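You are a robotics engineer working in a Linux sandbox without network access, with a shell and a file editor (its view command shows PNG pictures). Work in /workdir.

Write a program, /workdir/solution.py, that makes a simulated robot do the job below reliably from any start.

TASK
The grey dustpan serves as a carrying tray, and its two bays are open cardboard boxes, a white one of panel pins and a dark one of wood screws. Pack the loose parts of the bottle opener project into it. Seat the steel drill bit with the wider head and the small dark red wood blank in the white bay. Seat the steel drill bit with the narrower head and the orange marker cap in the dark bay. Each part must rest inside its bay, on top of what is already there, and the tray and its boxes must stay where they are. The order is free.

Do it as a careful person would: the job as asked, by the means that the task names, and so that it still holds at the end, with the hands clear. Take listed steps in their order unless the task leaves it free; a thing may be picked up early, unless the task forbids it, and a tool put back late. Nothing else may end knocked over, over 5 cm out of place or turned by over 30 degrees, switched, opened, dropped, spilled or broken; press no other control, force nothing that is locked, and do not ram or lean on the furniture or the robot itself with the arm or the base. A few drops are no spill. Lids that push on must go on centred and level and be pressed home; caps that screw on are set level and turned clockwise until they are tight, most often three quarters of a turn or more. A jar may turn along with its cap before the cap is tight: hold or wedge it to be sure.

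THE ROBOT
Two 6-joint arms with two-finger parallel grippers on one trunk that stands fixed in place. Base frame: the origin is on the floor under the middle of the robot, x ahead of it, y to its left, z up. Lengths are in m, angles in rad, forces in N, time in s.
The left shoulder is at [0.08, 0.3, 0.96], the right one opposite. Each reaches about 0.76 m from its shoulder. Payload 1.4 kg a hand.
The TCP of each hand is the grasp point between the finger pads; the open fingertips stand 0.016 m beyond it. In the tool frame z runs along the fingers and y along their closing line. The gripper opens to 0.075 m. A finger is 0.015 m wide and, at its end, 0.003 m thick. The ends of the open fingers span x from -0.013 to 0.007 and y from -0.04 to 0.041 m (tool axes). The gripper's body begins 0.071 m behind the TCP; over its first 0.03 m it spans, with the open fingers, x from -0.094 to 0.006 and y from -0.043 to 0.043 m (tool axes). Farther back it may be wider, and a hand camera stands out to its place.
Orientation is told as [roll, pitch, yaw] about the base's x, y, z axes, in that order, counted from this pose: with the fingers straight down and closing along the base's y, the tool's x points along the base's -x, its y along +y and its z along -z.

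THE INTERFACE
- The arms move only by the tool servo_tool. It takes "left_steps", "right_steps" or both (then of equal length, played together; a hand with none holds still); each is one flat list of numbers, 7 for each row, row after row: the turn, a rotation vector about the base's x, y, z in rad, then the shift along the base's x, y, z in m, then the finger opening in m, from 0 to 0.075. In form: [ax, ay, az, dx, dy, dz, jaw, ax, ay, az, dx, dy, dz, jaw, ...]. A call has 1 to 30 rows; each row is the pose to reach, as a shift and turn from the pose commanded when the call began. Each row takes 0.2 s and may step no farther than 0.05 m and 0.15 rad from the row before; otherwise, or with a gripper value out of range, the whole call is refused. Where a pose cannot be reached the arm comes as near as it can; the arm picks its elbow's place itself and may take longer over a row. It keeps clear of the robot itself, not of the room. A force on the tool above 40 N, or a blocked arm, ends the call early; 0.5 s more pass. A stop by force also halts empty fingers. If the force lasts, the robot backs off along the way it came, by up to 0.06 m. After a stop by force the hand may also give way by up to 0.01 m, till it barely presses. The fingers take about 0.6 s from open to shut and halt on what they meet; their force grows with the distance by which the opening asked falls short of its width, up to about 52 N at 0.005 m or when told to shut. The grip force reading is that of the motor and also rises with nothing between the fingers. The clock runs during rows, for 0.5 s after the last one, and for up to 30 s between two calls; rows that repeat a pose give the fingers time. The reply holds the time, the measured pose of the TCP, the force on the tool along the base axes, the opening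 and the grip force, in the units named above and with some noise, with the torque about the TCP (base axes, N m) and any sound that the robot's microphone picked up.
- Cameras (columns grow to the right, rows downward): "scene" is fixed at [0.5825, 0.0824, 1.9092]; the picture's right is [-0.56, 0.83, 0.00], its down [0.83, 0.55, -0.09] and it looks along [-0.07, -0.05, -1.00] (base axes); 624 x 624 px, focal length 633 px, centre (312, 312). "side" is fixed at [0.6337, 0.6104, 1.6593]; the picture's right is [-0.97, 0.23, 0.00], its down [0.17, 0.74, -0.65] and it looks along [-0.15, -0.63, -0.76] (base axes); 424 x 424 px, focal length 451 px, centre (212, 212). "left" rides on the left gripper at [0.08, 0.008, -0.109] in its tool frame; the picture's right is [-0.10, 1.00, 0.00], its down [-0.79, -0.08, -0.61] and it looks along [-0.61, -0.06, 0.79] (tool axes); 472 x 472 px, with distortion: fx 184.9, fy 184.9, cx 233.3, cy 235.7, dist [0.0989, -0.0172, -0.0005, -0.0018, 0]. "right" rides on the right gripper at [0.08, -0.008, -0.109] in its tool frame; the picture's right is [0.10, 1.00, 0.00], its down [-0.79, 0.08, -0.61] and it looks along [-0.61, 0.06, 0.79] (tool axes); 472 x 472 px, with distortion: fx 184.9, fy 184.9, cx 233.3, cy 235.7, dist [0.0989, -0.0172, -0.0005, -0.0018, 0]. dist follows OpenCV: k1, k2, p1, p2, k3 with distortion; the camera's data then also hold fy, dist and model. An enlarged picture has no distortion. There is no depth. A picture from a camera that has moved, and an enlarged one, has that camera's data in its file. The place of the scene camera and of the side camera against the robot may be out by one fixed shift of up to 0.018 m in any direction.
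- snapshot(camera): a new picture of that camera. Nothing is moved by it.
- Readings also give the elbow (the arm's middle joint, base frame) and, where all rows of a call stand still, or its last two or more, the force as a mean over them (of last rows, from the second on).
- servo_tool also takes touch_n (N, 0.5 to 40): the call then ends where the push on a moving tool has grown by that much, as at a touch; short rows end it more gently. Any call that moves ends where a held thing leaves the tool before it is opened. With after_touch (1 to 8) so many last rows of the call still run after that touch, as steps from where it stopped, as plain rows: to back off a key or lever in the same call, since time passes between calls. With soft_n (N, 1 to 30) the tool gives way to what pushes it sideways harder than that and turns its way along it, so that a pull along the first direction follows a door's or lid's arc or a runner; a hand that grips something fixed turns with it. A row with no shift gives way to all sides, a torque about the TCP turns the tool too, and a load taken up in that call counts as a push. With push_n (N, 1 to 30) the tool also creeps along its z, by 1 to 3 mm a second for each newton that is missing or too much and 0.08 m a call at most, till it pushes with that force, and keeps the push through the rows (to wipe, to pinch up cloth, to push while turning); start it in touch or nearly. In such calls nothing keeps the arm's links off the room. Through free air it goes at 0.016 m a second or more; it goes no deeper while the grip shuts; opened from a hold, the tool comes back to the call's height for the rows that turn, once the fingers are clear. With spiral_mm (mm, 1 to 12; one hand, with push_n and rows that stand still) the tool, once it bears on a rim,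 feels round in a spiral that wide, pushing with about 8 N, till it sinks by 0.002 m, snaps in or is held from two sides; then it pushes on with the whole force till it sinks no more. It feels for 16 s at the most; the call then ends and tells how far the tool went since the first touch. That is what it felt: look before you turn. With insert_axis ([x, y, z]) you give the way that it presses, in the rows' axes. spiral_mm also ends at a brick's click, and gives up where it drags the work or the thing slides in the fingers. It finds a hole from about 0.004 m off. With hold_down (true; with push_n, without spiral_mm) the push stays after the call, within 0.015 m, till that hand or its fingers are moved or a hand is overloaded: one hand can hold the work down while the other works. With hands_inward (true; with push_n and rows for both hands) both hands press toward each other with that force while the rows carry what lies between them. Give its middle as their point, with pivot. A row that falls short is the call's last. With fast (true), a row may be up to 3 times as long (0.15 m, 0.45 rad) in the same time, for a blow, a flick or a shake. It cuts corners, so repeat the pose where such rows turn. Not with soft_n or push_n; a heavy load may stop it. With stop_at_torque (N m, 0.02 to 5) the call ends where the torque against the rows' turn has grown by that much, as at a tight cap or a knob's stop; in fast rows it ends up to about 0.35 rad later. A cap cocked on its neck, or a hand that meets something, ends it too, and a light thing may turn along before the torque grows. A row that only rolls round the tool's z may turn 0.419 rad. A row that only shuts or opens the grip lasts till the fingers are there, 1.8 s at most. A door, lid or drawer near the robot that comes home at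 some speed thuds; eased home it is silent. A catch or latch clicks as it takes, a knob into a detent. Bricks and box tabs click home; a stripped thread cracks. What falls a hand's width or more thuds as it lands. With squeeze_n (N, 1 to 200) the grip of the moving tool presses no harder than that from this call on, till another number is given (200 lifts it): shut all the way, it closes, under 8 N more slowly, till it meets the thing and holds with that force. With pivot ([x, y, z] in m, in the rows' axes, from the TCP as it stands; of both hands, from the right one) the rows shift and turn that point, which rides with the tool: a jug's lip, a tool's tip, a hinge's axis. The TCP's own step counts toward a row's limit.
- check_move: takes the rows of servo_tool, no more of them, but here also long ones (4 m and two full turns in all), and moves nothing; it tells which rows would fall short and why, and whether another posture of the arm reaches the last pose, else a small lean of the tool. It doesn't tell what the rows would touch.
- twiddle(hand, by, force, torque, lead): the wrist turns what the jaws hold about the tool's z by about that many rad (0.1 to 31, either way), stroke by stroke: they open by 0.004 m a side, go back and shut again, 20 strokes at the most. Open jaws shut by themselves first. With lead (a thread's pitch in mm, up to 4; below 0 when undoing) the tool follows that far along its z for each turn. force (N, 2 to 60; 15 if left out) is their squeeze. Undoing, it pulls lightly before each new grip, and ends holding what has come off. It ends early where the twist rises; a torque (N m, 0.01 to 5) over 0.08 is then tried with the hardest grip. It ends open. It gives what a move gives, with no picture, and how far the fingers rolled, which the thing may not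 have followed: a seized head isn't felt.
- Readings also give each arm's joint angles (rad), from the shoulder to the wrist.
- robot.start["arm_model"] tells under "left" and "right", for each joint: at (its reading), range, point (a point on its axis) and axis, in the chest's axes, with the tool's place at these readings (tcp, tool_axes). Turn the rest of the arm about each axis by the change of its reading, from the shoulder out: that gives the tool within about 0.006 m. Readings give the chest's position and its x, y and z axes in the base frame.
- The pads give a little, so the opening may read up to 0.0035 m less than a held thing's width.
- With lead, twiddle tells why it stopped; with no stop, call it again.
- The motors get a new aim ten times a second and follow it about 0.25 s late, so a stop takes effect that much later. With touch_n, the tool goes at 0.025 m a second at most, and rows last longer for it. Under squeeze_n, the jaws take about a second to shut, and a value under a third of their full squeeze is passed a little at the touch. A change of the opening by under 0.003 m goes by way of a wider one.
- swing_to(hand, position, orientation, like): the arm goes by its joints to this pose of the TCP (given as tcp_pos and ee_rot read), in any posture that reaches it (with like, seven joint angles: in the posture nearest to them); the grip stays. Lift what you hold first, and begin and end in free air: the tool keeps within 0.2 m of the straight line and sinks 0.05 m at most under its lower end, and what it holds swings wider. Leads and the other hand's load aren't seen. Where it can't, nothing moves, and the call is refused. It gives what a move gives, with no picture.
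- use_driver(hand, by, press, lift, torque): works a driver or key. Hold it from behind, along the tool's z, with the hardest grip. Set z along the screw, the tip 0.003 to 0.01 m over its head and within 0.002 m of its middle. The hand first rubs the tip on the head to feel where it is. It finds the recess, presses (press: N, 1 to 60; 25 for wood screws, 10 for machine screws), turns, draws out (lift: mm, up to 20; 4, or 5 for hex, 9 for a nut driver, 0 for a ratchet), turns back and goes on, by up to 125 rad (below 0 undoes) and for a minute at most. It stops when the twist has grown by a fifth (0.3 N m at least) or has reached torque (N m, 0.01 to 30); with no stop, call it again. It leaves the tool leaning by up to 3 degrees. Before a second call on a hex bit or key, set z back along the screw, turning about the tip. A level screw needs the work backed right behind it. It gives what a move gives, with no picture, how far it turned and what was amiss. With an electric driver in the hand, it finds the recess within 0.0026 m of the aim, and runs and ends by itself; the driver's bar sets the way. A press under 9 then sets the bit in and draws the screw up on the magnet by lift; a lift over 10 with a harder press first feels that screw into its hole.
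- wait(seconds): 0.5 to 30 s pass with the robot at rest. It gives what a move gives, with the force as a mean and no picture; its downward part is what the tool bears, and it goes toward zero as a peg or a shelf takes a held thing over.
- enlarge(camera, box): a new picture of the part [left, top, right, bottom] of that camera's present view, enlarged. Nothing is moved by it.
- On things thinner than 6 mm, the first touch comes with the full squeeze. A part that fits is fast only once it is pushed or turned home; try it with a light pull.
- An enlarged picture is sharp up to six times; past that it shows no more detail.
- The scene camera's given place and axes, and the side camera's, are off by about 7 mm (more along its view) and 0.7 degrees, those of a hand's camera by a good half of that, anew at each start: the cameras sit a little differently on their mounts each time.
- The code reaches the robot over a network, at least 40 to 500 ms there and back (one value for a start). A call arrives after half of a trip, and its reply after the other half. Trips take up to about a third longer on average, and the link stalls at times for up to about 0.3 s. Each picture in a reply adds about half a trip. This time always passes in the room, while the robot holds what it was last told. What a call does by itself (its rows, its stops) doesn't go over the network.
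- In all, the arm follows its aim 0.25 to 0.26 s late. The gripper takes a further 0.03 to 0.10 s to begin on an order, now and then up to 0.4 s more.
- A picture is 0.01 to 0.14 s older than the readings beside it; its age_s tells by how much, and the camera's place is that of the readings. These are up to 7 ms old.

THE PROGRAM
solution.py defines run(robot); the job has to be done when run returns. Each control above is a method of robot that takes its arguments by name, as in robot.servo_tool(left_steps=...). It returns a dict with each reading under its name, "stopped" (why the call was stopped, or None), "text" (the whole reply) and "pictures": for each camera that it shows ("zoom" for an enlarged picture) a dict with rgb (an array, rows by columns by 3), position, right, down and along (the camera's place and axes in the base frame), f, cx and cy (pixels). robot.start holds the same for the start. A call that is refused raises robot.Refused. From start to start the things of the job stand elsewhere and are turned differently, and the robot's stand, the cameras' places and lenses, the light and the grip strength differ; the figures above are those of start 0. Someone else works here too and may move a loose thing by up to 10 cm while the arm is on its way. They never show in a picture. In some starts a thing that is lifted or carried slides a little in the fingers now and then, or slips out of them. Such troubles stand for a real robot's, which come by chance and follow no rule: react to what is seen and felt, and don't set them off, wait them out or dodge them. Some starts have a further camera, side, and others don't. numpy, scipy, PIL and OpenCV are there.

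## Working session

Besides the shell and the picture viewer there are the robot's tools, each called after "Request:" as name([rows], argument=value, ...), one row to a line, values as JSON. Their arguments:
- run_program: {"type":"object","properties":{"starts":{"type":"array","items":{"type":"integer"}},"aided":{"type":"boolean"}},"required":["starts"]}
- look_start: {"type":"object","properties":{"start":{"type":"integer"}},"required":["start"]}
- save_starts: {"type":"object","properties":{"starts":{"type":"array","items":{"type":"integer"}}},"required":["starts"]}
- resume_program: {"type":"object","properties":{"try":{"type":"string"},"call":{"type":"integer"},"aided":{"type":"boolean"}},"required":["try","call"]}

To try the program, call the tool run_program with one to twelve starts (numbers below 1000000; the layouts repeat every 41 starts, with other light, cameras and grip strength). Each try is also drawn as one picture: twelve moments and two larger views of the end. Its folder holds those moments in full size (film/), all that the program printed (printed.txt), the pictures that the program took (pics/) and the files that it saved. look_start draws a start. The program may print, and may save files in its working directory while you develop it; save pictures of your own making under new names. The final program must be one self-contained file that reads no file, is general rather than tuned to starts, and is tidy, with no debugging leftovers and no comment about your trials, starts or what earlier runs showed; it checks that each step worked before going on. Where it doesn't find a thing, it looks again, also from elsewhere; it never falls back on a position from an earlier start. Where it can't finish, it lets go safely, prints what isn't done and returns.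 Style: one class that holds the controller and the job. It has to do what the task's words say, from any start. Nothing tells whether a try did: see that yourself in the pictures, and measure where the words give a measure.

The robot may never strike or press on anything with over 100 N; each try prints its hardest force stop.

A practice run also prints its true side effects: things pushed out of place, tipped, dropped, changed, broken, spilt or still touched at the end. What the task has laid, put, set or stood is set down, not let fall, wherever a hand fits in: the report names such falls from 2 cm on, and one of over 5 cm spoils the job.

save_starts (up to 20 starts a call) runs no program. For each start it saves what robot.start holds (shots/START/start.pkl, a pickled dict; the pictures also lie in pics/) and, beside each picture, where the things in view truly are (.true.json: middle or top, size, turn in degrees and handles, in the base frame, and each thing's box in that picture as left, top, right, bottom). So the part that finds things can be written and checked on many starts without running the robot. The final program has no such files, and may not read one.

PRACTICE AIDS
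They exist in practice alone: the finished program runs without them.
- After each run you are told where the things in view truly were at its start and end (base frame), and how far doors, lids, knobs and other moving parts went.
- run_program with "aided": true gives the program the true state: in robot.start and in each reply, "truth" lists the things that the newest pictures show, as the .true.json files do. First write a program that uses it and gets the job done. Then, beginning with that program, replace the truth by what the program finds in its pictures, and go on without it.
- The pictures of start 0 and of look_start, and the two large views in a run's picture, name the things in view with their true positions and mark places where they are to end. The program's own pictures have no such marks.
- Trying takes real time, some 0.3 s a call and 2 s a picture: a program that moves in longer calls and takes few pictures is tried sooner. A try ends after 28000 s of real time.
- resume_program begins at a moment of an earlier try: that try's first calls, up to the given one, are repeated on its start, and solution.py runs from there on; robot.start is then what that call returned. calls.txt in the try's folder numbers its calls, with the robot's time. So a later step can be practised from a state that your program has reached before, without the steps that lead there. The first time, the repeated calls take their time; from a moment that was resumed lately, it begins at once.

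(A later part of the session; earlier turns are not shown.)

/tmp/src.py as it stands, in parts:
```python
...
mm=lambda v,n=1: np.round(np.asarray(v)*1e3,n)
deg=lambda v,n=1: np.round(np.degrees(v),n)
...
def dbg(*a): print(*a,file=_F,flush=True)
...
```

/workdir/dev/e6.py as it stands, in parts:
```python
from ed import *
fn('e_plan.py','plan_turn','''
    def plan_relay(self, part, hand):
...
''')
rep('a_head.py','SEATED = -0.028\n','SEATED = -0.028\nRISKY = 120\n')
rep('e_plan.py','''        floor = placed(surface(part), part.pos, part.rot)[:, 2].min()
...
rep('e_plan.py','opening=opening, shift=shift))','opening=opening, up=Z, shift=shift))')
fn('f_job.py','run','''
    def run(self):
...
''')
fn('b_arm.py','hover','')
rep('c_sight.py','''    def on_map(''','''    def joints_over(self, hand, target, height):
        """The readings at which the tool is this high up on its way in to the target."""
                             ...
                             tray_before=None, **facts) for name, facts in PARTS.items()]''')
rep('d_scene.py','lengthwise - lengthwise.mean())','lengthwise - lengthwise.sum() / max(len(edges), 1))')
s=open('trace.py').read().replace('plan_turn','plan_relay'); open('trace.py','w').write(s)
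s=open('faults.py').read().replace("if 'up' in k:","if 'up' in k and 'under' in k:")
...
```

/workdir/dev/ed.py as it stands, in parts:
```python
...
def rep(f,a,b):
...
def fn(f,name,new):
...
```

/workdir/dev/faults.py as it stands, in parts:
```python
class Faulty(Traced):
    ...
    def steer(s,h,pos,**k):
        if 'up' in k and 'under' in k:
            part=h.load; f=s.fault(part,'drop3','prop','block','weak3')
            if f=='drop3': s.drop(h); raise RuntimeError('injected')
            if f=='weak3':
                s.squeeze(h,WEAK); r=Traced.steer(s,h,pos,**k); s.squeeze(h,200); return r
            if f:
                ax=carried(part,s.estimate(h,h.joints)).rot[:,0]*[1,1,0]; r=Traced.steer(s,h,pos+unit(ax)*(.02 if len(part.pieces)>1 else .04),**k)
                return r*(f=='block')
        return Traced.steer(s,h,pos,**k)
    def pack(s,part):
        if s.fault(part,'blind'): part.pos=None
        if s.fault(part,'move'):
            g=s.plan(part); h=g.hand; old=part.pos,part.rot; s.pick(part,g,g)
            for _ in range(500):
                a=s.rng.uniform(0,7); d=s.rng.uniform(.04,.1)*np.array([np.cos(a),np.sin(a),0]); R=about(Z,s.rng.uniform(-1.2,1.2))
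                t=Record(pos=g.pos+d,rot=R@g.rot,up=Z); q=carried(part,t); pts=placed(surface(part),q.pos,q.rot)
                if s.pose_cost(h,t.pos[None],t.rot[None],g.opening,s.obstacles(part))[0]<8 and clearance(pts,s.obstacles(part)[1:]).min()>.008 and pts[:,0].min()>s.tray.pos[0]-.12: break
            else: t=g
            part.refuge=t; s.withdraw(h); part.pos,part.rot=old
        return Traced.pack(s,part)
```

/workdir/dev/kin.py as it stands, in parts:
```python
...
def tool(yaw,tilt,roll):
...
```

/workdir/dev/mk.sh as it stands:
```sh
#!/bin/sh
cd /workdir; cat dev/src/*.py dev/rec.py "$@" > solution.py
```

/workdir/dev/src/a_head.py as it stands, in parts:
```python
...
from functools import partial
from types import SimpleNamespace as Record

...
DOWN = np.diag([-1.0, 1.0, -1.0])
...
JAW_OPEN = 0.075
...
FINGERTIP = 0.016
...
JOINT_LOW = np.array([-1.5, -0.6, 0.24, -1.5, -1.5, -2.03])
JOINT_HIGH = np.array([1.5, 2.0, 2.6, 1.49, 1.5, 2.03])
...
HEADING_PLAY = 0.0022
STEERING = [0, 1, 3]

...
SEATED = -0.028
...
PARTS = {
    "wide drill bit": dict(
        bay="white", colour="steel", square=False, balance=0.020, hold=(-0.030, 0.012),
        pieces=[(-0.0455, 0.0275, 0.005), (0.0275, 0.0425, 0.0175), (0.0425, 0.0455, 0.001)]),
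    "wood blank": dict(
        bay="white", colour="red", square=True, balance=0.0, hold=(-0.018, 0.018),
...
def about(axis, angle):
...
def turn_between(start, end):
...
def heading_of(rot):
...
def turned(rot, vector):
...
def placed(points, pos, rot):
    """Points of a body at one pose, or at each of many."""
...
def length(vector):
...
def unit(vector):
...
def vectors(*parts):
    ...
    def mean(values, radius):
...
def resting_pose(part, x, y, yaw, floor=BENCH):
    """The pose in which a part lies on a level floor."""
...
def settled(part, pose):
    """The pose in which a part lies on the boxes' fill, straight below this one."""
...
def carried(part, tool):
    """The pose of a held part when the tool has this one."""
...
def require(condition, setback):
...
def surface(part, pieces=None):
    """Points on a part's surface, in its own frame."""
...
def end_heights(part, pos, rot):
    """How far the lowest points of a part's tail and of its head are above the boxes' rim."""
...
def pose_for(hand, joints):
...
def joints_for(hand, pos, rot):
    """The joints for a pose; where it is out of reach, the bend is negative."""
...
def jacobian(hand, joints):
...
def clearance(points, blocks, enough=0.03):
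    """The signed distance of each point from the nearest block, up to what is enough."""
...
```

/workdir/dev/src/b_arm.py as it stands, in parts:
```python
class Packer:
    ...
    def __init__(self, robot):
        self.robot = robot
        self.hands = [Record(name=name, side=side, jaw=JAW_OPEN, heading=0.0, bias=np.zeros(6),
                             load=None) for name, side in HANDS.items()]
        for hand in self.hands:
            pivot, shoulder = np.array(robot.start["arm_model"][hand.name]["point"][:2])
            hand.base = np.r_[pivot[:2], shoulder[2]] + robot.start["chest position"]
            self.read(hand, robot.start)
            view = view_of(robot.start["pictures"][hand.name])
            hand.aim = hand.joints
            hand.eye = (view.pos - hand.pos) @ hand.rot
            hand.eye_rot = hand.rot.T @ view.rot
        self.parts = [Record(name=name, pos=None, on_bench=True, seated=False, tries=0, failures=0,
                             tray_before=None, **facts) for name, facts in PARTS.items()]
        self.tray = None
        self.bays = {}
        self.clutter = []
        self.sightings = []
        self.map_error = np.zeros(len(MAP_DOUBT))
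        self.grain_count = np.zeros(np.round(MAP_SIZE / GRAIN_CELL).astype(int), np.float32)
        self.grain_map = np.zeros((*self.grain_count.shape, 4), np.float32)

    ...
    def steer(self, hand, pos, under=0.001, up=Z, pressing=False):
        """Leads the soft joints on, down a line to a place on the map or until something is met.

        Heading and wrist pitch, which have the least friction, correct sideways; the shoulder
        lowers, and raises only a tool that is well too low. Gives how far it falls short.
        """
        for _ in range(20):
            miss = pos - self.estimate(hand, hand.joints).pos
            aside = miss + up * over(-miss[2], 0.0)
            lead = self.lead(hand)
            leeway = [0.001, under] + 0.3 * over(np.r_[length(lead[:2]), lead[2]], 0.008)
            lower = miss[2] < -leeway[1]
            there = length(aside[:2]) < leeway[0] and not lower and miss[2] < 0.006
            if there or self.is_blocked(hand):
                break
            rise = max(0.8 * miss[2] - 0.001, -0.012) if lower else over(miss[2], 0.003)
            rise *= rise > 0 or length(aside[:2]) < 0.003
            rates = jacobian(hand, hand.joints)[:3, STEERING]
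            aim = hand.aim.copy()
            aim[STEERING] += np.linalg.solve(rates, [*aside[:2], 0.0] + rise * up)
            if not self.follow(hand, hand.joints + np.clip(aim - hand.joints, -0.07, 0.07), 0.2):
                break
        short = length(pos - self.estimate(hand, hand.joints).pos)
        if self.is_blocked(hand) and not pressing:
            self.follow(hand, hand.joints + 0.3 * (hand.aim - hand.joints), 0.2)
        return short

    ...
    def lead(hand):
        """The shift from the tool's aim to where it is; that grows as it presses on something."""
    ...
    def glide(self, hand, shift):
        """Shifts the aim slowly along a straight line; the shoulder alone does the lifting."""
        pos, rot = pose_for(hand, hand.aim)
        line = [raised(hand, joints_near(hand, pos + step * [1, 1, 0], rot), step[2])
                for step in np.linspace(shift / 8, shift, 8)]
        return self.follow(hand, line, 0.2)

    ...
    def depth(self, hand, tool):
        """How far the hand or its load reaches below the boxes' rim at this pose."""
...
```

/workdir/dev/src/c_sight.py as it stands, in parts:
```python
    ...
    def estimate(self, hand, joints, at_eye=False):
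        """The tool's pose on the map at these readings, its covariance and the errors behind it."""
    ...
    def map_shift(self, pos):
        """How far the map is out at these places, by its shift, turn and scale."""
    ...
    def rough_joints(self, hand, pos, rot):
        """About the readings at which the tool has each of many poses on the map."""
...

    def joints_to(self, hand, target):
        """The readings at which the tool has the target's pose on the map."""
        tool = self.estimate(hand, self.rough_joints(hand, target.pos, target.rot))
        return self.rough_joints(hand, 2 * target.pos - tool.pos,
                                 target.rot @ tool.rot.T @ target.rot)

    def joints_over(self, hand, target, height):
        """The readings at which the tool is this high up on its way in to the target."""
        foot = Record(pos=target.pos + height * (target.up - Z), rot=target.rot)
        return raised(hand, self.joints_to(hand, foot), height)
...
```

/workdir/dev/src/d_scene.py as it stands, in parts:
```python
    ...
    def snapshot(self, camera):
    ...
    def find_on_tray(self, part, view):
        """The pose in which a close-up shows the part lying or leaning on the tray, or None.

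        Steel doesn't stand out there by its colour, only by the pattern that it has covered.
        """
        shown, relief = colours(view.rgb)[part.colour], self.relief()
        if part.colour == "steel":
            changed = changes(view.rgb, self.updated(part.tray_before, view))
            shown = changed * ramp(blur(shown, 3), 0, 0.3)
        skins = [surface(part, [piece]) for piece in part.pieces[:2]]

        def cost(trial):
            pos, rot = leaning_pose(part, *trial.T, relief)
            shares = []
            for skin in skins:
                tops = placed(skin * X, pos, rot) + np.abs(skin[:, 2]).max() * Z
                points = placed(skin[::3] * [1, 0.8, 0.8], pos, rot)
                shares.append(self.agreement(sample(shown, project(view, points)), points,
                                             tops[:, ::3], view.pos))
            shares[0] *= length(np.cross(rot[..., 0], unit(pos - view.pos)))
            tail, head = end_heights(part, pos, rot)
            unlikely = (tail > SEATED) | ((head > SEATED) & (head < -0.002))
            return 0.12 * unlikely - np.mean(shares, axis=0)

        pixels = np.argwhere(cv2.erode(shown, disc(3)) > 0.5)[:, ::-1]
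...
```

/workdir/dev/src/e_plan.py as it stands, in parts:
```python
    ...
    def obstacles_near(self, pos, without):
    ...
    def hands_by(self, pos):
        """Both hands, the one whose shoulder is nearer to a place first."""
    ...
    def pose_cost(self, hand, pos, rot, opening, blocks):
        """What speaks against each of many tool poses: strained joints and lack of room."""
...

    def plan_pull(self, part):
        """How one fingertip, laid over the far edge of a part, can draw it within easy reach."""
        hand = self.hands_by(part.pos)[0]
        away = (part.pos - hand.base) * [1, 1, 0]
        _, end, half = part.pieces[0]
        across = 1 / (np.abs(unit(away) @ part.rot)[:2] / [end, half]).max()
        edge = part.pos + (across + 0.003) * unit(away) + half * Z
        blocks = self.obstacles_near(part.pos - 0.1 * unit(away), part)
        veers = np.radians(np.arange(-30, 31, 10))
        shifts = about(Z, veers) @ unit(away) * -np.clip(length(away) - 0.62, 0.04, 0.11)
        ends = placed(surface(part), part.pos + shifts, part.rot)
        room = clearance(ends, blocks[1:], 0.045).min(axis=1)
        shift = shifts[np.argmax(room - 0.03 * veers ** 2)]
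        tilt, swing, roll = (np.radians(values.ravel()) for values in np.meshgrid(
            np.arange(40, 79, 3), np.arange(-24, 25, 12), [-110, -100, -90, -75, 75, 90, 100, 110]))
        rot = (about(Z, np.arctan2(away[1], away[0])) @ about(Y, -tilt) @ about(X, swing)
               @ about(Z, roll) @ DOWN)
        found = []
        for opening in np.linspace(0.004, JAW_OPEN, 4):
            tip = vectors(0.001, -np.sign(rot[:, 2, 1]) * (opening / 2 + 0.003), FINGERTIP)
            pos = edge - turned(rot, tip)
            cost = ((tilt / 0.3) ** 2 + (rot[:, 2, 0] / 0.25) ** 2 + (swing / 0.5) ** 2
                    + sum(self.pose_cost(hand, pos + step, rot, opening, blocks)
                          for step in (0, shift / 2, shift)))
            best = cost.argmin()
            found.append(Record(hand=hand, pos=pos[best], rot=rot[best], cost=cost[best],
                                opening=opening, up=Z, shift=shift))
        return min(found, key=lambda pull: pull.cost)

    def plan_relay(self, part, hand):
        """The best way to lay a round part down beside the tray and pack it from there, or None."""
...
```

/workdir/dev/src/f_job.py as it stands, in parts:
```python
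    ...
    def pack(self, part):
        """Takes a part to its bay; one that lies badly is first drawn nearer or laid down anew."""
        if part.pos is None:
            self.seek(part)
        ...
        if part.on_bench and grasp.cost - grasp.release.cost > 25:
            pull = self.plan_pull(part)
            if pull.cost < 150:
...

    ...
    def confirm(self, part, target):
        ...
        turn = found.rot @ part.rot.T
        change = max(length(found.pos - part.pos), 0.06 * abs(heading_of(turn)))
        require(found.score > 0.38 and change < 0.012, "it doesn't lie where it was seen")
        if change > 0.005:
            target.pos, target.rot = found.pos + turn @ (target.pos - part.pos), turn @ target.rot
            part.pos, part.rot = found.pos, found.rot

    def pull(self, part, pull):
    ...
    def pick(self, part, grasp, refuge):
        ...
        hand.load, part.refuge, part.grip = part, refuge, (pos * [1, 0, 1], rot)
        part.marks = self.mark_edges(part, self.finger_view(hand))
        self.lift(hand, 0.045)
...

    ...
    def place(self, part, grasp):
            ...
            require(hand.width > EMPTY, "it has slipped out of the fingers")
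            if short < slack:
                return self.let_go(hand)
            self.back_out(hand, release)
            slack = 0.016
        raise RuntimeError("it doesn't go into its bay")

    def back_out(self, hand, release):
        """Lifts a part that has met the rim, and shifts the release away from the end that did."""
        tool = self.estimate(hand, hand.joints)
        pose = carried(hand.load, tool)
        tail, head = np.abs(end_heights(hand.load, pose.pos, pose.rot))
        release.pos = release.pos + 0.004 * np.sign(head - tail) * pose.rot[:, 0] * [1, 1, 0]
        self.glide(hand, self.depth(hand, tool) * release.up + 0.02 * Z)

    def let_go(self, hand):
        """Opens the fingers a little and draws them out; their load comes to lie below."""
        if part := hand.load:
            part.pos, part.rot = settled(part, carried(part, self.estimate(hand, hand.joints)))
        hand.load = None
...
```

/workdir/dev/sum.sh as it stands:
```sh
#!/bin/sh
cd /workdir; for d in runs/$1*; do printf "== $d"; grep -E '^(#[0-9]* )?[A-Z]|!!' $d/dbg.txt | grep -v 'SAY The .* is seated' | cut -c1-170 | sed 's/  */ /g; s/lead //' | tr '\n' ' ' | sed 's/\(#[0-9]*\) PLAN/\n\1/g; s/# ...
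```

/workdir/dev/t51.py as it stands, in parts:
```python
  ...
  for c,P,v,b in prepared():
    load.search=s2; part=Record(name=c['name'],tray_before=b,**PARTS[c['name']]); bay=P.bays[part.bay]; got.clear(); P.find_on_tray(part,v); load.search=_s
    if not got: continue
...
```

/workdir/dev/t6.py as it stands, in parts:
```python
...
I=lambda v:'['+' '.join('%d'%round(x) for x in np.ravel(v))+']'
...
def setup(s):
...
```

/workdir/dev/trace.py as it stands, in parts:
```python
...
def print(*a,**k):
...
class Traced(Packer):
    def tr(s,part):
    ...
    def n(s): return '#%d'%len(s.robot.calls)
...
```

View /workdir/dev/t.png

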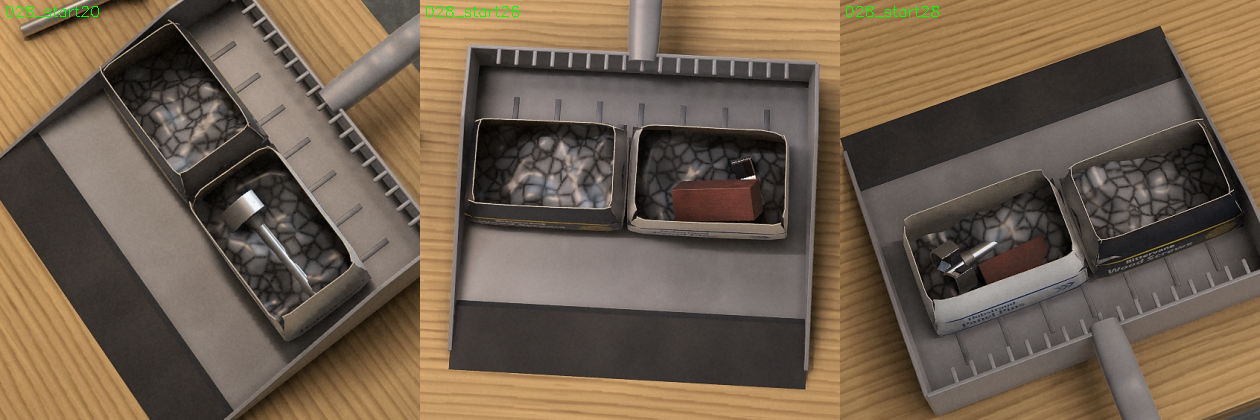

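```bash
cd /workdir/dev && python - <<'E'
from ed import *
fn('a_head.py','joints_near','''
def steering(hand, joints, shift):
    """The turns of heading, shoulder and wrist pitch for a shift, held back at full stretch."""
    rates = jacobian(hand, joints)[:3] * STEERING
    return rates.T @ np.linalg.solve(rates @ rates.T + 0.02 ** 2 * np.eye(3), shift)


def joints_near(hand, pos, rot):
    """Joints within their range that hold the TCP at a place; the tool leans where it must."""
    joints = np.clip(joints_for(hand, pos, rot), JOINT_LOW, JOINT_HIGH)
    for _ in range(12):
        miss = pos - pose_for(hand, joints)[0]
        joints = np.clip(joints + steering(hand, joints, miss), JOINT_LOW, JOINT_HIGH)
    lean = length(turn_between(rot, pose_for(hand, joints)[1]))
    require(length(miss) < 0.002 and lean < 0.3, "that is out of the arm's reach")
    return joints
''')
rep('a_head.py','STEERING = [0, 1, 3]','STEERING = np.array([1.0, 1.0, 0.0, 1.0, 0.0, 0.0])')
rep('b_arm.py','''            rates = jacobian(hand, hand.joints)[:3, STEERING]
            aim = hand.aim.copy()
            aim[STEERING] += np.linalg.solve(rates, [*aside[:2], 0.0] + rise * up)
''','''            aim = hand.aim + steering(hand, hand.joints, [*aside[:2], 0.0] + rise * up)
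''')
fn('c_sight.py','joints_to','''
    def joints_to(self, hand, target):
        """The readings at which the tool has the target's place on the map, and nearly its turn."""
        joints = joints_near(hand, target.pos - self.map_shift(target.pos), target.rot)
        for _ in range(2):
            (pos, rot), tool = pose_for(hand, joints), self.estimate(hand, joints)
            joints = joints_near(hand, pos + target.pos - tool.pos, target.rot @ tool.rot.T @ rot)
        return joints
''')
rep('f_job.py','''        change = max(length(found.pos - part.pos), 0.06 * abs(heading_of(turn)))
        require(found.score > 0.38 and change < 0.012, "it doesn't lie where it was seen")
        if change > 0.005:
''','''        change = max(length(found.pos - part.pos), abs(part.pieces[0][0] * heading_of(turn)))
        require(found.score > 0.38 and change < 0.013, "it doesn't lie where it was seen")
        if change > 0.007:
''')
E
cd ..; cat > dev/t61.py <<'E'
import sys; sys.path.insert(0,'dev')
from t6 import *
p,w=setup(0); h=p.hands[0]
for tilt in (30,50,72):
    rot=about(Y,-np.radians(tilt))@about(Z,1.57)@DOWN; out=[]
    for x in np.arange(.70,.86,.002):
        pos=np.array([x,.28,.935]); j=joints_for(h,pos,rot)
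        if j[2]<.3:
            try: k=joints_near(h,pos,rot); out.append('%d:%.0f'%(x*1000,deg(length(turn_between(rot,pose_for(h,k)[1])))))
            except RuntimeError: out.append('-')
    print(tilt,' '.join(out))
E
python dev/t61.py
```

```text
30 700:5 702:6 704:6 706:6 708:7 710:7 712:8 714:8 716:9 718:9 720:10 722:10 724:11 726:11 728:12 730:12 732:13 734:13 736:14 738:14 740:15 742:15 744:16 746:16 748:17 - - - - - - - - - - - - - - - - - - - - - - - - - - - - - - - - - - - - - - - - - - - - - - - - - - - - - - - -
50 758:0 760:0 762:1 764:1 766:2 768:3 770:3 772:4 774:4 776:5 778:6 780:6 782:7 784:8 786:8 788:9 790:10 792:10 794:11 796:12 798:13 800:14 802:14 804:15 806:16 808:17 - - - - - - - - - - - - - - - - - - - - - - - - - -
72 816:0 818:0 820:1 822:3 824:4 826:6 828:8 830:11 832:16 - - - - - - - - - - - - - -
```

```bash
cd /workdir/dev && python - <<'E'
from ed import *
rep('a_head.py','lean < 0.3','lean < 0.2')
fn('c_sight.py','joints_to','''
    def joints_to(self, hand, target):
        """The readings at which the tool has the target's place on the map, and nearly its turn."""
        joints = np.clip(self.rough_joints(hand, target.pos, target.rot), JOINT_LOW, JOINT_HIGH)
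        for _ in range(2):
            (pos, rot), tool = pose_for(hand, joints), self.estimate(hand, joints)
            joints = joints_near(hand, pos + target.pos - tool.pos, target.rot @ tool.rot.T @ rot)
        return joints
''')
fn('e_plan.py','plan_pull','''
    def plan_pull(self, part):
        """How a fingertip, over a part's far edge or else on its top, can draw it within reach."""
        hand = self.hands_by(part.pos)[0]
        away = (part.pos - hand.base) * [1, 1, 0]
        _, end, half = part.pieces[0]
        edge = 1 / (np.abs(unit(away) @ part.rot)[:2] / [end, half]).max()
        blocks = self.obstacles_near(part.pos - 0.1 * unit(away), part)
        veers = np.radians(np.arange(-30, 31, 10))
        shifts = about(Z, veers) @ unit(away) * -np.clip(length(away) - 0.62, 0.04, 0.11)
        ends = placed(surface(part), part.pos + shifts, part.rot)
        room = clearance(ends, blocks[1:], 0.045).min(axis=1)
        shift = shifts[np.argmax(room - 0.03 * veers ** 2)]
        tilt, swing, roll = (np.radians(values.ravel()) for values in np.meshgrid(
            np.arange(40, 79, 2), np.arange(-24, 25, 12), [-110, -100, -90, -75, 75, 90, 100, 110]))
        rot = (about(Z, np.arctan2(away[1], away[0])) @ about(Y, -tilt) @ about(X, swing)
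               @ about(Z, roll) @ DOWN)
        found = []
        for short, opening in product(np.linspace(0, 2 * edge, 6), np.linspace(0.004, JAW_OPEN, 4)):
            tip = vectors(0.001, -np.sign(rot[:, 2, 1]) * (opening / 2 + 0.003), FINGERTIP)
            pos = part.pos + (edge + 0.003 - short) * unit(away) + half * Z - turned(rot, tip)
            cost = ((tilt / 0.3) ** 2 + (rot[:, 2, 0] / 0.25) ** 2 + (swing / 0.5) ** 2
                    + 15 * (short > 0) + 10 * (short / edge) ** 2
                    + sum(self.pose_cost(hand, pos + step, rot, opening, blocks)
                          for step in (0, shift / 2, shift)))
            best = cost.argmin()
            found.append(Record(hand=hand, pos=pos[best], rot=rot[best], cost=cost[best],
                                opening=opening, up=Z, shift=shift))
        return min(found, key=lambda pull: pull.cost)
''')
rep('a_head.py','from types','from itertools import product\nfrom types')
rep('d_scene.py','''            return 0.12 * unlikely - np.mean(shares, axis=0)
''','''            return part.dipped * (tail > SEATED) + 0.12 * unlikely - np.mean(shares, axis=0)
''')
rep('d_scene.py','''only by the pattern that it has covered.
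''','''only by the pattern that it has covered.
        A tail that was dipped into the bay before it was let go can't be on the rim.
''')
rep('b_arm.py','''        self.parts = [Record(name=name, pos=None, on_bench=True, seated=False, tries=0, failures=0,
                             tray_before=None, **facts) for name, facts in PARTS.items()]
''','''        self.parts = [Record(name=name, pos=None, on_bench=True, dipped=False, seated=False,
                             tries=0, failures=0, tray_before=None, **facts)
                      for name, facts in PARTS.items()]
''')
rep('f_job.py','''            if short < slack:
                return self.let_go(hand)
''','''            if short < slack:
                pose = self.load_pose(hand)
                part.dipped = end_heights(part, pose.pos, pose.rot)[0] < -0.015
                self.let_go(hand)
                return
''')
rep('f_job.py','''        part.marks = self''','''        part.dipped = False
        part.marks = self''')
fn('f_job.py','back_out','''
    def back_out(self, hand, release):
        """Lifts a part that has met the rim, and shifts the release away from the end that did."""
        pose = self.load_pose(hand)
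        tail, head = np.abs(end_heights(hand.load, pose.pos, pose.rot))
        release.pos = release.pos + 0.004 * np.sign(head - tail) * pose.rot[:, 0] * [1, 1, 0]
        self.glide(hand, self.depth(hand, self.estimate(hand, hand.joints)) * release.up + 0.02 * Z)

    def load_pose(self, hand):
        tool, (pos, rot) = self.estimate(hand, hand.joints), hand.load.grip
        return Record(pos=tool.pos + tool.rot @ pos, rot=tool.rot @ rot)
''')
rep('f_job.py','settled(part, carried(part, self.estimate(hand, hand.joints)))','settled(part, self.load_pose(hand))')
fn('a_head.py','carried','')
E
grep -n "carried" src/*.py; sed -i 's/carried(part,s.estimate(h,h.joints))/s.load_pose(h)/; s/q=carried(part,t)/q=Record(pos=t.pos+t.rot@part.grip[0],rot=t.rot@part.grip[1])/' faults.py; sed -i 's/tray_before=b,/tray_before=b,dipped=False,/' t51.py t39.py
cd ..; cat > dev/t62.py <<'E'
import sys; sys.path.insert(0,'dev')
from t6 import *
p,w=setup(0); part=p.parts[1]; p.parts[0].pos=None
for yaw in (88,40,0):
  for x in (.78,.80,.82,.83,.84,.85,.86):
    part.pos,part.rot=resting_pose(part,x,.277,np.radians(yaw)); t=time.time(); g=p.plan_pull(part)
    tip=g.pos+g.rot@[0,-np.sign(g.rot[2,1])*(g.opening/2+.003),FINGERTIP]
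    print(yaw,x,'%.0f'%g.cost,'open',mm(g.opening),'tip',I(mm(tip-part.pos)),'tilt',I(deg(np.arccos(-g.rot[2,2]))),joints_for(g.hand,g.pos,g.rot).round(2),'%.0fs'%(time.time()-t))
E
python dev/t62.py
```

```text
88 0.78 12 open 4.0 tip [14 0 11] tilt [59] [-0.02  1.13  0.49  0.26  0.2   1.74] 2s
88 0.8 15 open 4.0 tip [14 -1 11] tilt [65] [-0.04  1.21  0.45  0.13 -0.2  -1.74] 1s
88 0.82 21 open 27.7 tip [14 1 11] tilt [76] [-0.02  1.3   0.39 -0.11  0.2   1.57] 1s
88 0.83 43 open 27.7 tip [5 1 11] tilt [78] [-0.02  1.3   0.43 -0.19  0.2   1.57] 1s
88 0.84 62 open 27.7 tip [-4 1 11] tilt [78] [-0.02  1.31  0.4  -0.17  0.2   1.57] 1s
88 0.85 118 open 27.7 tip [-8 1 11] tilt [78] [-0.02  1.38  0.27 -0.11  0.2   1.57] 1s
88 0.86 4329 open 27.7 tip [-8 1 11] tilt [78] [-0.02  1.51 -0.29  0.03  0.2   1.57] 1s
40 0.78 12 open 4.0 tip [19 -2 11] tilt [61] [-0.04  1.14  0.5   0.21 -0.2  -1.74] 2s
40 0.8 16 open 4.0 tip [19 0 11] tilt [68] [-0.02  1.22  0.45  0.04  0.2   1.57] 1s
40 0.82 28 open 27.7 tip [19 0 11] tilt [78] [-0.02  1.34  0.34 -0.14  0.2   1.57] 1s
40 0.83 43 open 27.7 tip [6 1 11] tilt [78] [-0.02  1.31  0.41 -0.17  0.2   1.57] 1s
40 0.84 61 open 27.7 tip [0 1 11] tilt [78] [-0.02  1.34  0.33 -0.14  0.2   1.57] 1s
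40 0.85 77 open 27.7 tip [-13 1 11] tilt [78] [-0.02  1.31  0.4  -0.17  0.2   1.57] 1s
40 0.86 1305 open 4.0 tip [-13 1 11] tilt [78] [-0.02  1.42  0.22 -0.1   0.2   1.57] 1s
0 0.78 14 open 4.0 tip [31 0 11] tilt [63] [-0.02  1.21  0.4   0.21  0.2   1.74] 2s
0 0.8 20 open 27.7 tip [31 0 11] tilt [76] [-0.02  1.27  0.44 -0.14  0.2   1.57] 1s
0 0.82 41 open 27.7 tip [8 1 11] tilt [74] [-0.02  1.27  0.42 -0.08  0.2   1.57] 1s
0 0.83 46 open 27.7 tip [8 1 11] tilt [78] [-0.02  1.33  0.36 -0.15  0.2   1.57] 1s
0 0.84 51 open 27.7 tip [-3 1 11] tilt [78] [-0.02  1.32  0.38 -0.16  0.2   1.57] 1s
0 0.85 62 open 27.7 tip [-14 1 11] tilt [78] [-0.02  1.31  0.41 -0.18  0.2   1.57] 1s
0 0.86 76 open 27.7 tip [-25 2 11] tilt [78] [-0.02  1.3   0.43 -0.19  0.2   1.57] 1s
```

```bash
cd /workdir && sed -i 's/np.arange(40, 79, 2)/np.arange(40, 85, 2)/' dev/src/e_plan.py && cat > dev/only.py <<'E'
class Faulty(Traced):
    def next_part(s):
        p=s.parts[1]; return p if not p.seated and p.tries<7 else None
    def glide(s,h,shift):
        a=s.tr(s.parts[1]); r=Traced.glide(s,h,shift); s.snapshot('scene'); dbg(s.n(),'GLIDE',a,s.tr(s.parts[1]),I(mm(s.lead(h))),s.robot.last['left_force']); return r
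E
dev/mk.sh dev/trace.py dev/only.py
```

```text
(no output)
```

Request:
run_program(starts=[24,65,106], aided=true)

```text
start 24: the program ran to its end; ended at 197 s after 105 calls; force stops 0; side effects: none; picture: runs/029_start24/film.png
truly, at the start (base frame, m): 35 mm Forstner bit middle [0.638, 0.208, 0.912], turned -90.0 degrees; box of panel pins middle [0.67, 0.05, 0.93], turned -90.0 degrees; red hardwood blank middle [0.836, 0.277, 0.91], turned 88.0 degrees; 20 mm Forstner bit middle [0.683, -0.181, 0.908], turned -90.0 degrees; box of wood screws middle [0.67, -0.063, 0.93], turned -90.0 degrees; orange marker cap middle [0.571, -0.206, 0.906], turned 0.0 degrees; black marker cap middle [0.632, -0.374, 0.907], turned -167.0 degrees; black marker middle [0.646, -0.432, 0.906], turned -167.0 degrees; wax tin middle [0.682, 0.45, 0.916], turned -90.0 degrees; wax tin lid middle [0.682, 0.45, 0.931], turned -90.0 degrees; top tool unit drawer middle [0.759, -0.31, 0.779], slid to 0.0 (shut 0.0, open 0.475); dustpan middle [0.632, -0.001, 0.932], turned 0.0 degrees; right finish cupboard door middle [0.561, 0.171, 0.511], turned to 0.0 degrees (shut 0.0, open 108.0); second tool unit drawer middle [0.759, -0.31, 0.635], slid to 0.0 (shut 0.0, open 0.475)
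truly, at the end (base frame, m): 35 mm Forstner bit middle [0.638, 0.208, 0.912], turned -90.0 degrees; box of panel pins middle [0.67, 0.049, 0.93], turned -90.0 degrees; red hardwood blank middle [0.683, 0.041, 0.917], turned 81.0 degrees; 20 mm Forstner bit middle [0.683, -0.181, 0.908], turned -90.0 degrees; box of wood screws middle [0.67, -0.063, 0.93], turned -90.0 degrees; orange marker cap middle [0.571, -0.206, 0.906], turned 0.0 degrees; black marker cap middle [0.632, -0.374, 0.907], turned -167.0 degrees; black marker middle [0.646, -0.432, 0.906], turned -167.0 degrees; wax tin lid middle [0.682, 0.45, 0.931], turned -90.0 degrees; wax tin middle [0.682, 0.45, 0.916], turned -90.0 degrees
truly, parts that move: top tool unit drawer slides from 0 (shut) to 475 (open) mm: 0 at the start, 0 to 0 on the way, 0 at the end; right finish cupboard door turns from 0 (shut) to 108 (open) degrees: 0 at the start, 0 to 0 on the way, 0 at the end; second tool unit drawer slides from 0 (shut) to 475 (open) mm: 0 at the start, 0 to 0 on the way, 0 at the end

start 65: the program ran to its end; ended at 166 s after 114 calls; force stops 0; side effects: none; picture: runs/029_start65/film.png
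truly, at the start (base frame, m): 35 mm Forstner bit middle [0.638, 0.208, 0.912], turned -90.0 degrees; box of panel pins middle [0.67, 0.05, 0.93], turned -90.0 degrees; red hardwood blank middle [0.836, 0.277, 0.91], turned 88.0 degrees; 20 mm Forstner bit middle [0.683, -0.181, 0.908], turned -90.0 degrees; box of wood screws middle [0.67, -0.063, 0.93], turned -90.0 degrees; orange marker cap middle [0.571, -0.206, 0.906], turned 0.0 degrees; black marker cap middle [0.632, -0.374, 0.907], turned -167.0 degrees; black marker middle [0.646, -0.432, 0.906], turned -167.0 degrees; wax tin middle [0.682, 0.45, 0.916], turned -90.0 degrees; wax tin lid middle [0.682, 0.45, 0.931], turned -90.0 degrees; top tool unit drawer middle [0.759, -0.31, 0.779], slid to 0.0 (shut 0.0, open 0.475); dustpan middle [0.632, -0.001, 0.932], turned 0.0 degrees; right finish cupboard door middle [0.561, 0.171, 0.511], turned to 0.0 degrees (shut 0.0, open 108.0); second tool unit drawer middle [0.759, -0.31, 0.635], slid to 0.0 (shut 0.0, open 0.475)
truly, at the end (base frame, m): 35 mm Forstner bit middle [0.638, 0.208, 0.912], turned -90.0 degrees; box of panel pins middle [0.67, 0.05, 0.93], turned -90.0 degrees; red hardwood blank middle [0.683, 0.046, 0.917], turned 83.0 degrees; 20 mm Forstner bit middle [0.683, -0.181, 0.908], turned -90.0 degrees; box of wood screws middle [0.67, -0.063, 0.93], turned -90.0 degrees; orange marker cap middle [0.571, -0.206, 0.906], turned 0.0 degrees; black marker cap middle [0.632, -0.374, 0.907], turned -167.0 degrees; black marker middle [0.646, -0.432, 0.906], turned -167.0 degrees; wax tin lid middle [0.682, 0.45, 0.931], turned -90.0 degrees; wax tin middle [0.682, 0.45, 0.916], turned -90.0 degrees
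truly, parts that move: top tool unit drawer slides from 0 (shut) to 475 (open) mm: 0 at the start, 0 to 0 on the way, 0 at the end; right finish cupboard door turns from 0 (shut) to 108 (open) degrees: 0 at the start, 0 to 0 on the way, 0 at the end; second tool unit drawer slides from 0 (shut) to 475 (open) mm: 0 at the start, 0 to 0 on the way, 0 at the end

start 106: the program ran to its end; ended at 169 s after 115 calls; force stops 0; side effects: none; picture: runs/029_start106/film.png
truly, at the start (base frame, m): 35 mm Forstner bit middle [0.638, 0.208, 0.912], turned -90.0 degrees; box of panel pins middle [0.67, 0.05, 0.93], turned -90.0 degrees; red hardwood blank middle [0.836, 0.277, 0.91], turned 88.0 degrees; 20 mm Forstner bit middle [0.683, -0.181, 0.908], turned -90.0 degrees; box of wood screws middle [0.67, -0.063, 0.93], turned -90.0 degrees; orange marker cap middle [0.571, -0.206, 0.906], turned 0.0 degrees; black marker cap middle [0.632, -0.374, 0.907], turned -167.0 degrees; black marker middle [0.646, -0.432, 0.906], turned -167.0 degrees; wax tin middle [0.682, 0.45, 0.916], turned -90.0 degrees; wax tin lid middle [0.682, 0.45, 0.931], turned -90.0 degrees; top tool unit drawer middle [0.759, -0.31, 0.779], slid to 0.0 (shut 0.0, open 0.475); dustpan middle [0.632, -0.001, 0.932], turned 0.0 degrees; right finish cupboard door middle [0.561, 0.171, 0.511], turned to 0.0 degrees (shut 0.0, open 108.0); second tool unit drawer middle [0.759, -0.31, 0.635], slid to 0.0 (shut 0.0, open 0.475)
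truly, at the end (base frame, m): 35 mm Forstner bit middle [0.638, 0.208, 0.912], turned -90.0 degrees; box of panel pins middle [0.67, 0.05, 0.93], turned -90.0 degrees; red hardwood blank middle [0.685, 0.046, 0.917], turned 83.0 degrees; 20 mm Forstner bit middle [0.683, -0.181, 0.908], turned -90.0 degrees; box of wood screws middle [0.67, -0.063, 0.93], turned -90.0 degrees; orange marker cap middle [0.571, -0.206, 0.906], turned 0.0 degrees; black marker cap middle [0.632, -0.374, 0.907], turned -167.0 degrees; black marker middle [0.646, -0.432, 0.906], turned -167.0 degrees; wax tin lid middle [0.682, 0.45, 0.931], turned -90.0 degrees; wax tin middle [0.682, 0.45, 0.916], turned -90.0 degrees
truly, parts that move: top tool unit drawer slides from 0 (shut) to 475 (open) mm: 0 at the start, 0 to 0 on the way, 0 at the end; right finish cupboard door turns from 0 (shut) to 108 (open) degrees: 0 at the start, 0 to 0 on the way, 0 at the end; second tool unit drawer slides from 0 (shut) to 475 (open) mm: 0 at the start, 0 to 0 on the way, 0 at the end
```

```bash
cd /workdir && dev/sum.sh 029 | cut -c1-400 | head -30
```

```text
== runs/029_start106
#43 wood [166 227 910]t0 l w56 8105 4 tilt [56] [-3 -7 -10] [177 -2 -2] #43 PULL 26 27.7 [-110 4 0] #56 LEAD [1 2 22] #56 BLOCKED 5 [7.5] [1 2 22]  #58 GLIDE [167 227 910]t0 [73 228 911]t3 [5 1 21] [5.3, -0.6, 0.3] #65 FOUND wood True [65 222 911] t90 [70 228 910]t0 
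#67 wood [70 228 910]t0 l w56 5 4 tilt [52] [-1 -7 -9] [177 -1 3] #98 NO SIGHT l #107 GLIDE [15 -4 917]t0 [15 -4 917]t0 [1 2 -11] [8.3, -4.1, 1.4] LETGO [15 -4 946]t4 [15 -4 917]t0 SEATED [13 -5 918] [15 -4 917]t0 SAY The wide drill bit is NOT known to be seated in the white bay. SAY The narrow drill bit is NOT known to be seated in the dark bay. SAY The marker cap is NOT known to be seated in the
== runs/029_start24
#42 wood [166 227 910]t0 l w56 8356 3 tilt [56] [-7 -8 -12] [-6 4 2] #42 PULL 41 27.7 [-110 4 0] #54 LEAD [1 1 22] #54 BLOCKED 4 [8.7] [1 1 22]  #56 GLIDE [167 227 911]t0 [71 227 911]t1 [6 0 22] [5.5, -0.3, -0.2] #62 FOUND wood True [66 229 911] t90 [69 227 910]t0 
#64 wood [69 227 910]t0 l w56 5 4 tilt [52] [-6 -8 -11] [-5 3 -2] #88 NO SIGHT l #98 GLIDE [13 -8 917]t0 [13 -8 917]t0 [2 1 -10] [7.8, -3.5, 0.9] LETGO [12 -8 941]t5 [13 -8 917]t0 SEATED [6 -7 918] [13 -8 917]t0 SAY The wide drill bit is NOT known to be seated in the white bay. SAY The narrow drill bit is NOT known to be seated in the dark bay. SAY The marker cap is NOT known to be seated in the d
== runs/029_start65
#42 wood [166 227 910]t0 l w56 8273 4 tilt [56] [-6 -8 -11] [-5 4 2] #42 PULL 39 27.7 [-110 4 0] #56 LEAD [1 0 25] #56 BLOCKED 5 [8.2] [1 0 25]  #58 GLIDE [167 227 910]t0 [71 228 911]t1 [6 -1 24] [5.8, -0.2, 0.0] #64 FOUND wood True [64 226 911] t90 [68 228 910]t0 
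#66 wood [68 228 910]t0 l w56 5 4 tilt [52] [-5 -8 -11] [-4 3 -3] #99 NO SIGHT l #107 GLIDE [13 -4 917]t0 [13 -4 917]t0 [0 0 -12] [7.3, -2.8, 1.7] LETGO [13 -4 944]t3 [13 -4 917]t0 SEATED [9 -4 918] [13 -4 917]t0 SAY The wide drill bit is NOT known to be seated in the white bay. SAY The narrow drill bit is NOT known to be seated in the dark bay. SAY The marker cap is NOT known to be seated in the 
```

```bash
cd /workdir && dev/mk.sh dev/trace.py && cat > dev/sum2.sh <<'E'
#!/bin/sh
# only what is out of the ordinary
cd /workdir; dev/sum.sh $1 | sed -E 's/ tilt \[[-0-9 ]*\] \[[-0-9 ]*\] \[[-0-9 ]*\]//; s/LETGO *SEATED \[[-0-9 ]*\]/ok/; s/#[0-9]+ NO SIGHT [lr] /ns /g; s/  */ /g' | awk '/^==/{printf "\n%s",$2; next} /^#[0-9]+ [a-z]+ [lr] w[0-9]+ [0-9]+ [0-9]+ (ns )*ok *(CPU.*)?$/{printf " %s%s:%s/%s",substr($2,1,2),$4,$5,$6; next} {printf "\n  %s\n",substr($0,1,330)}' | grep -v '^$'
E
chmod +x dev/sum2.sh
```

```text
(no output)
```

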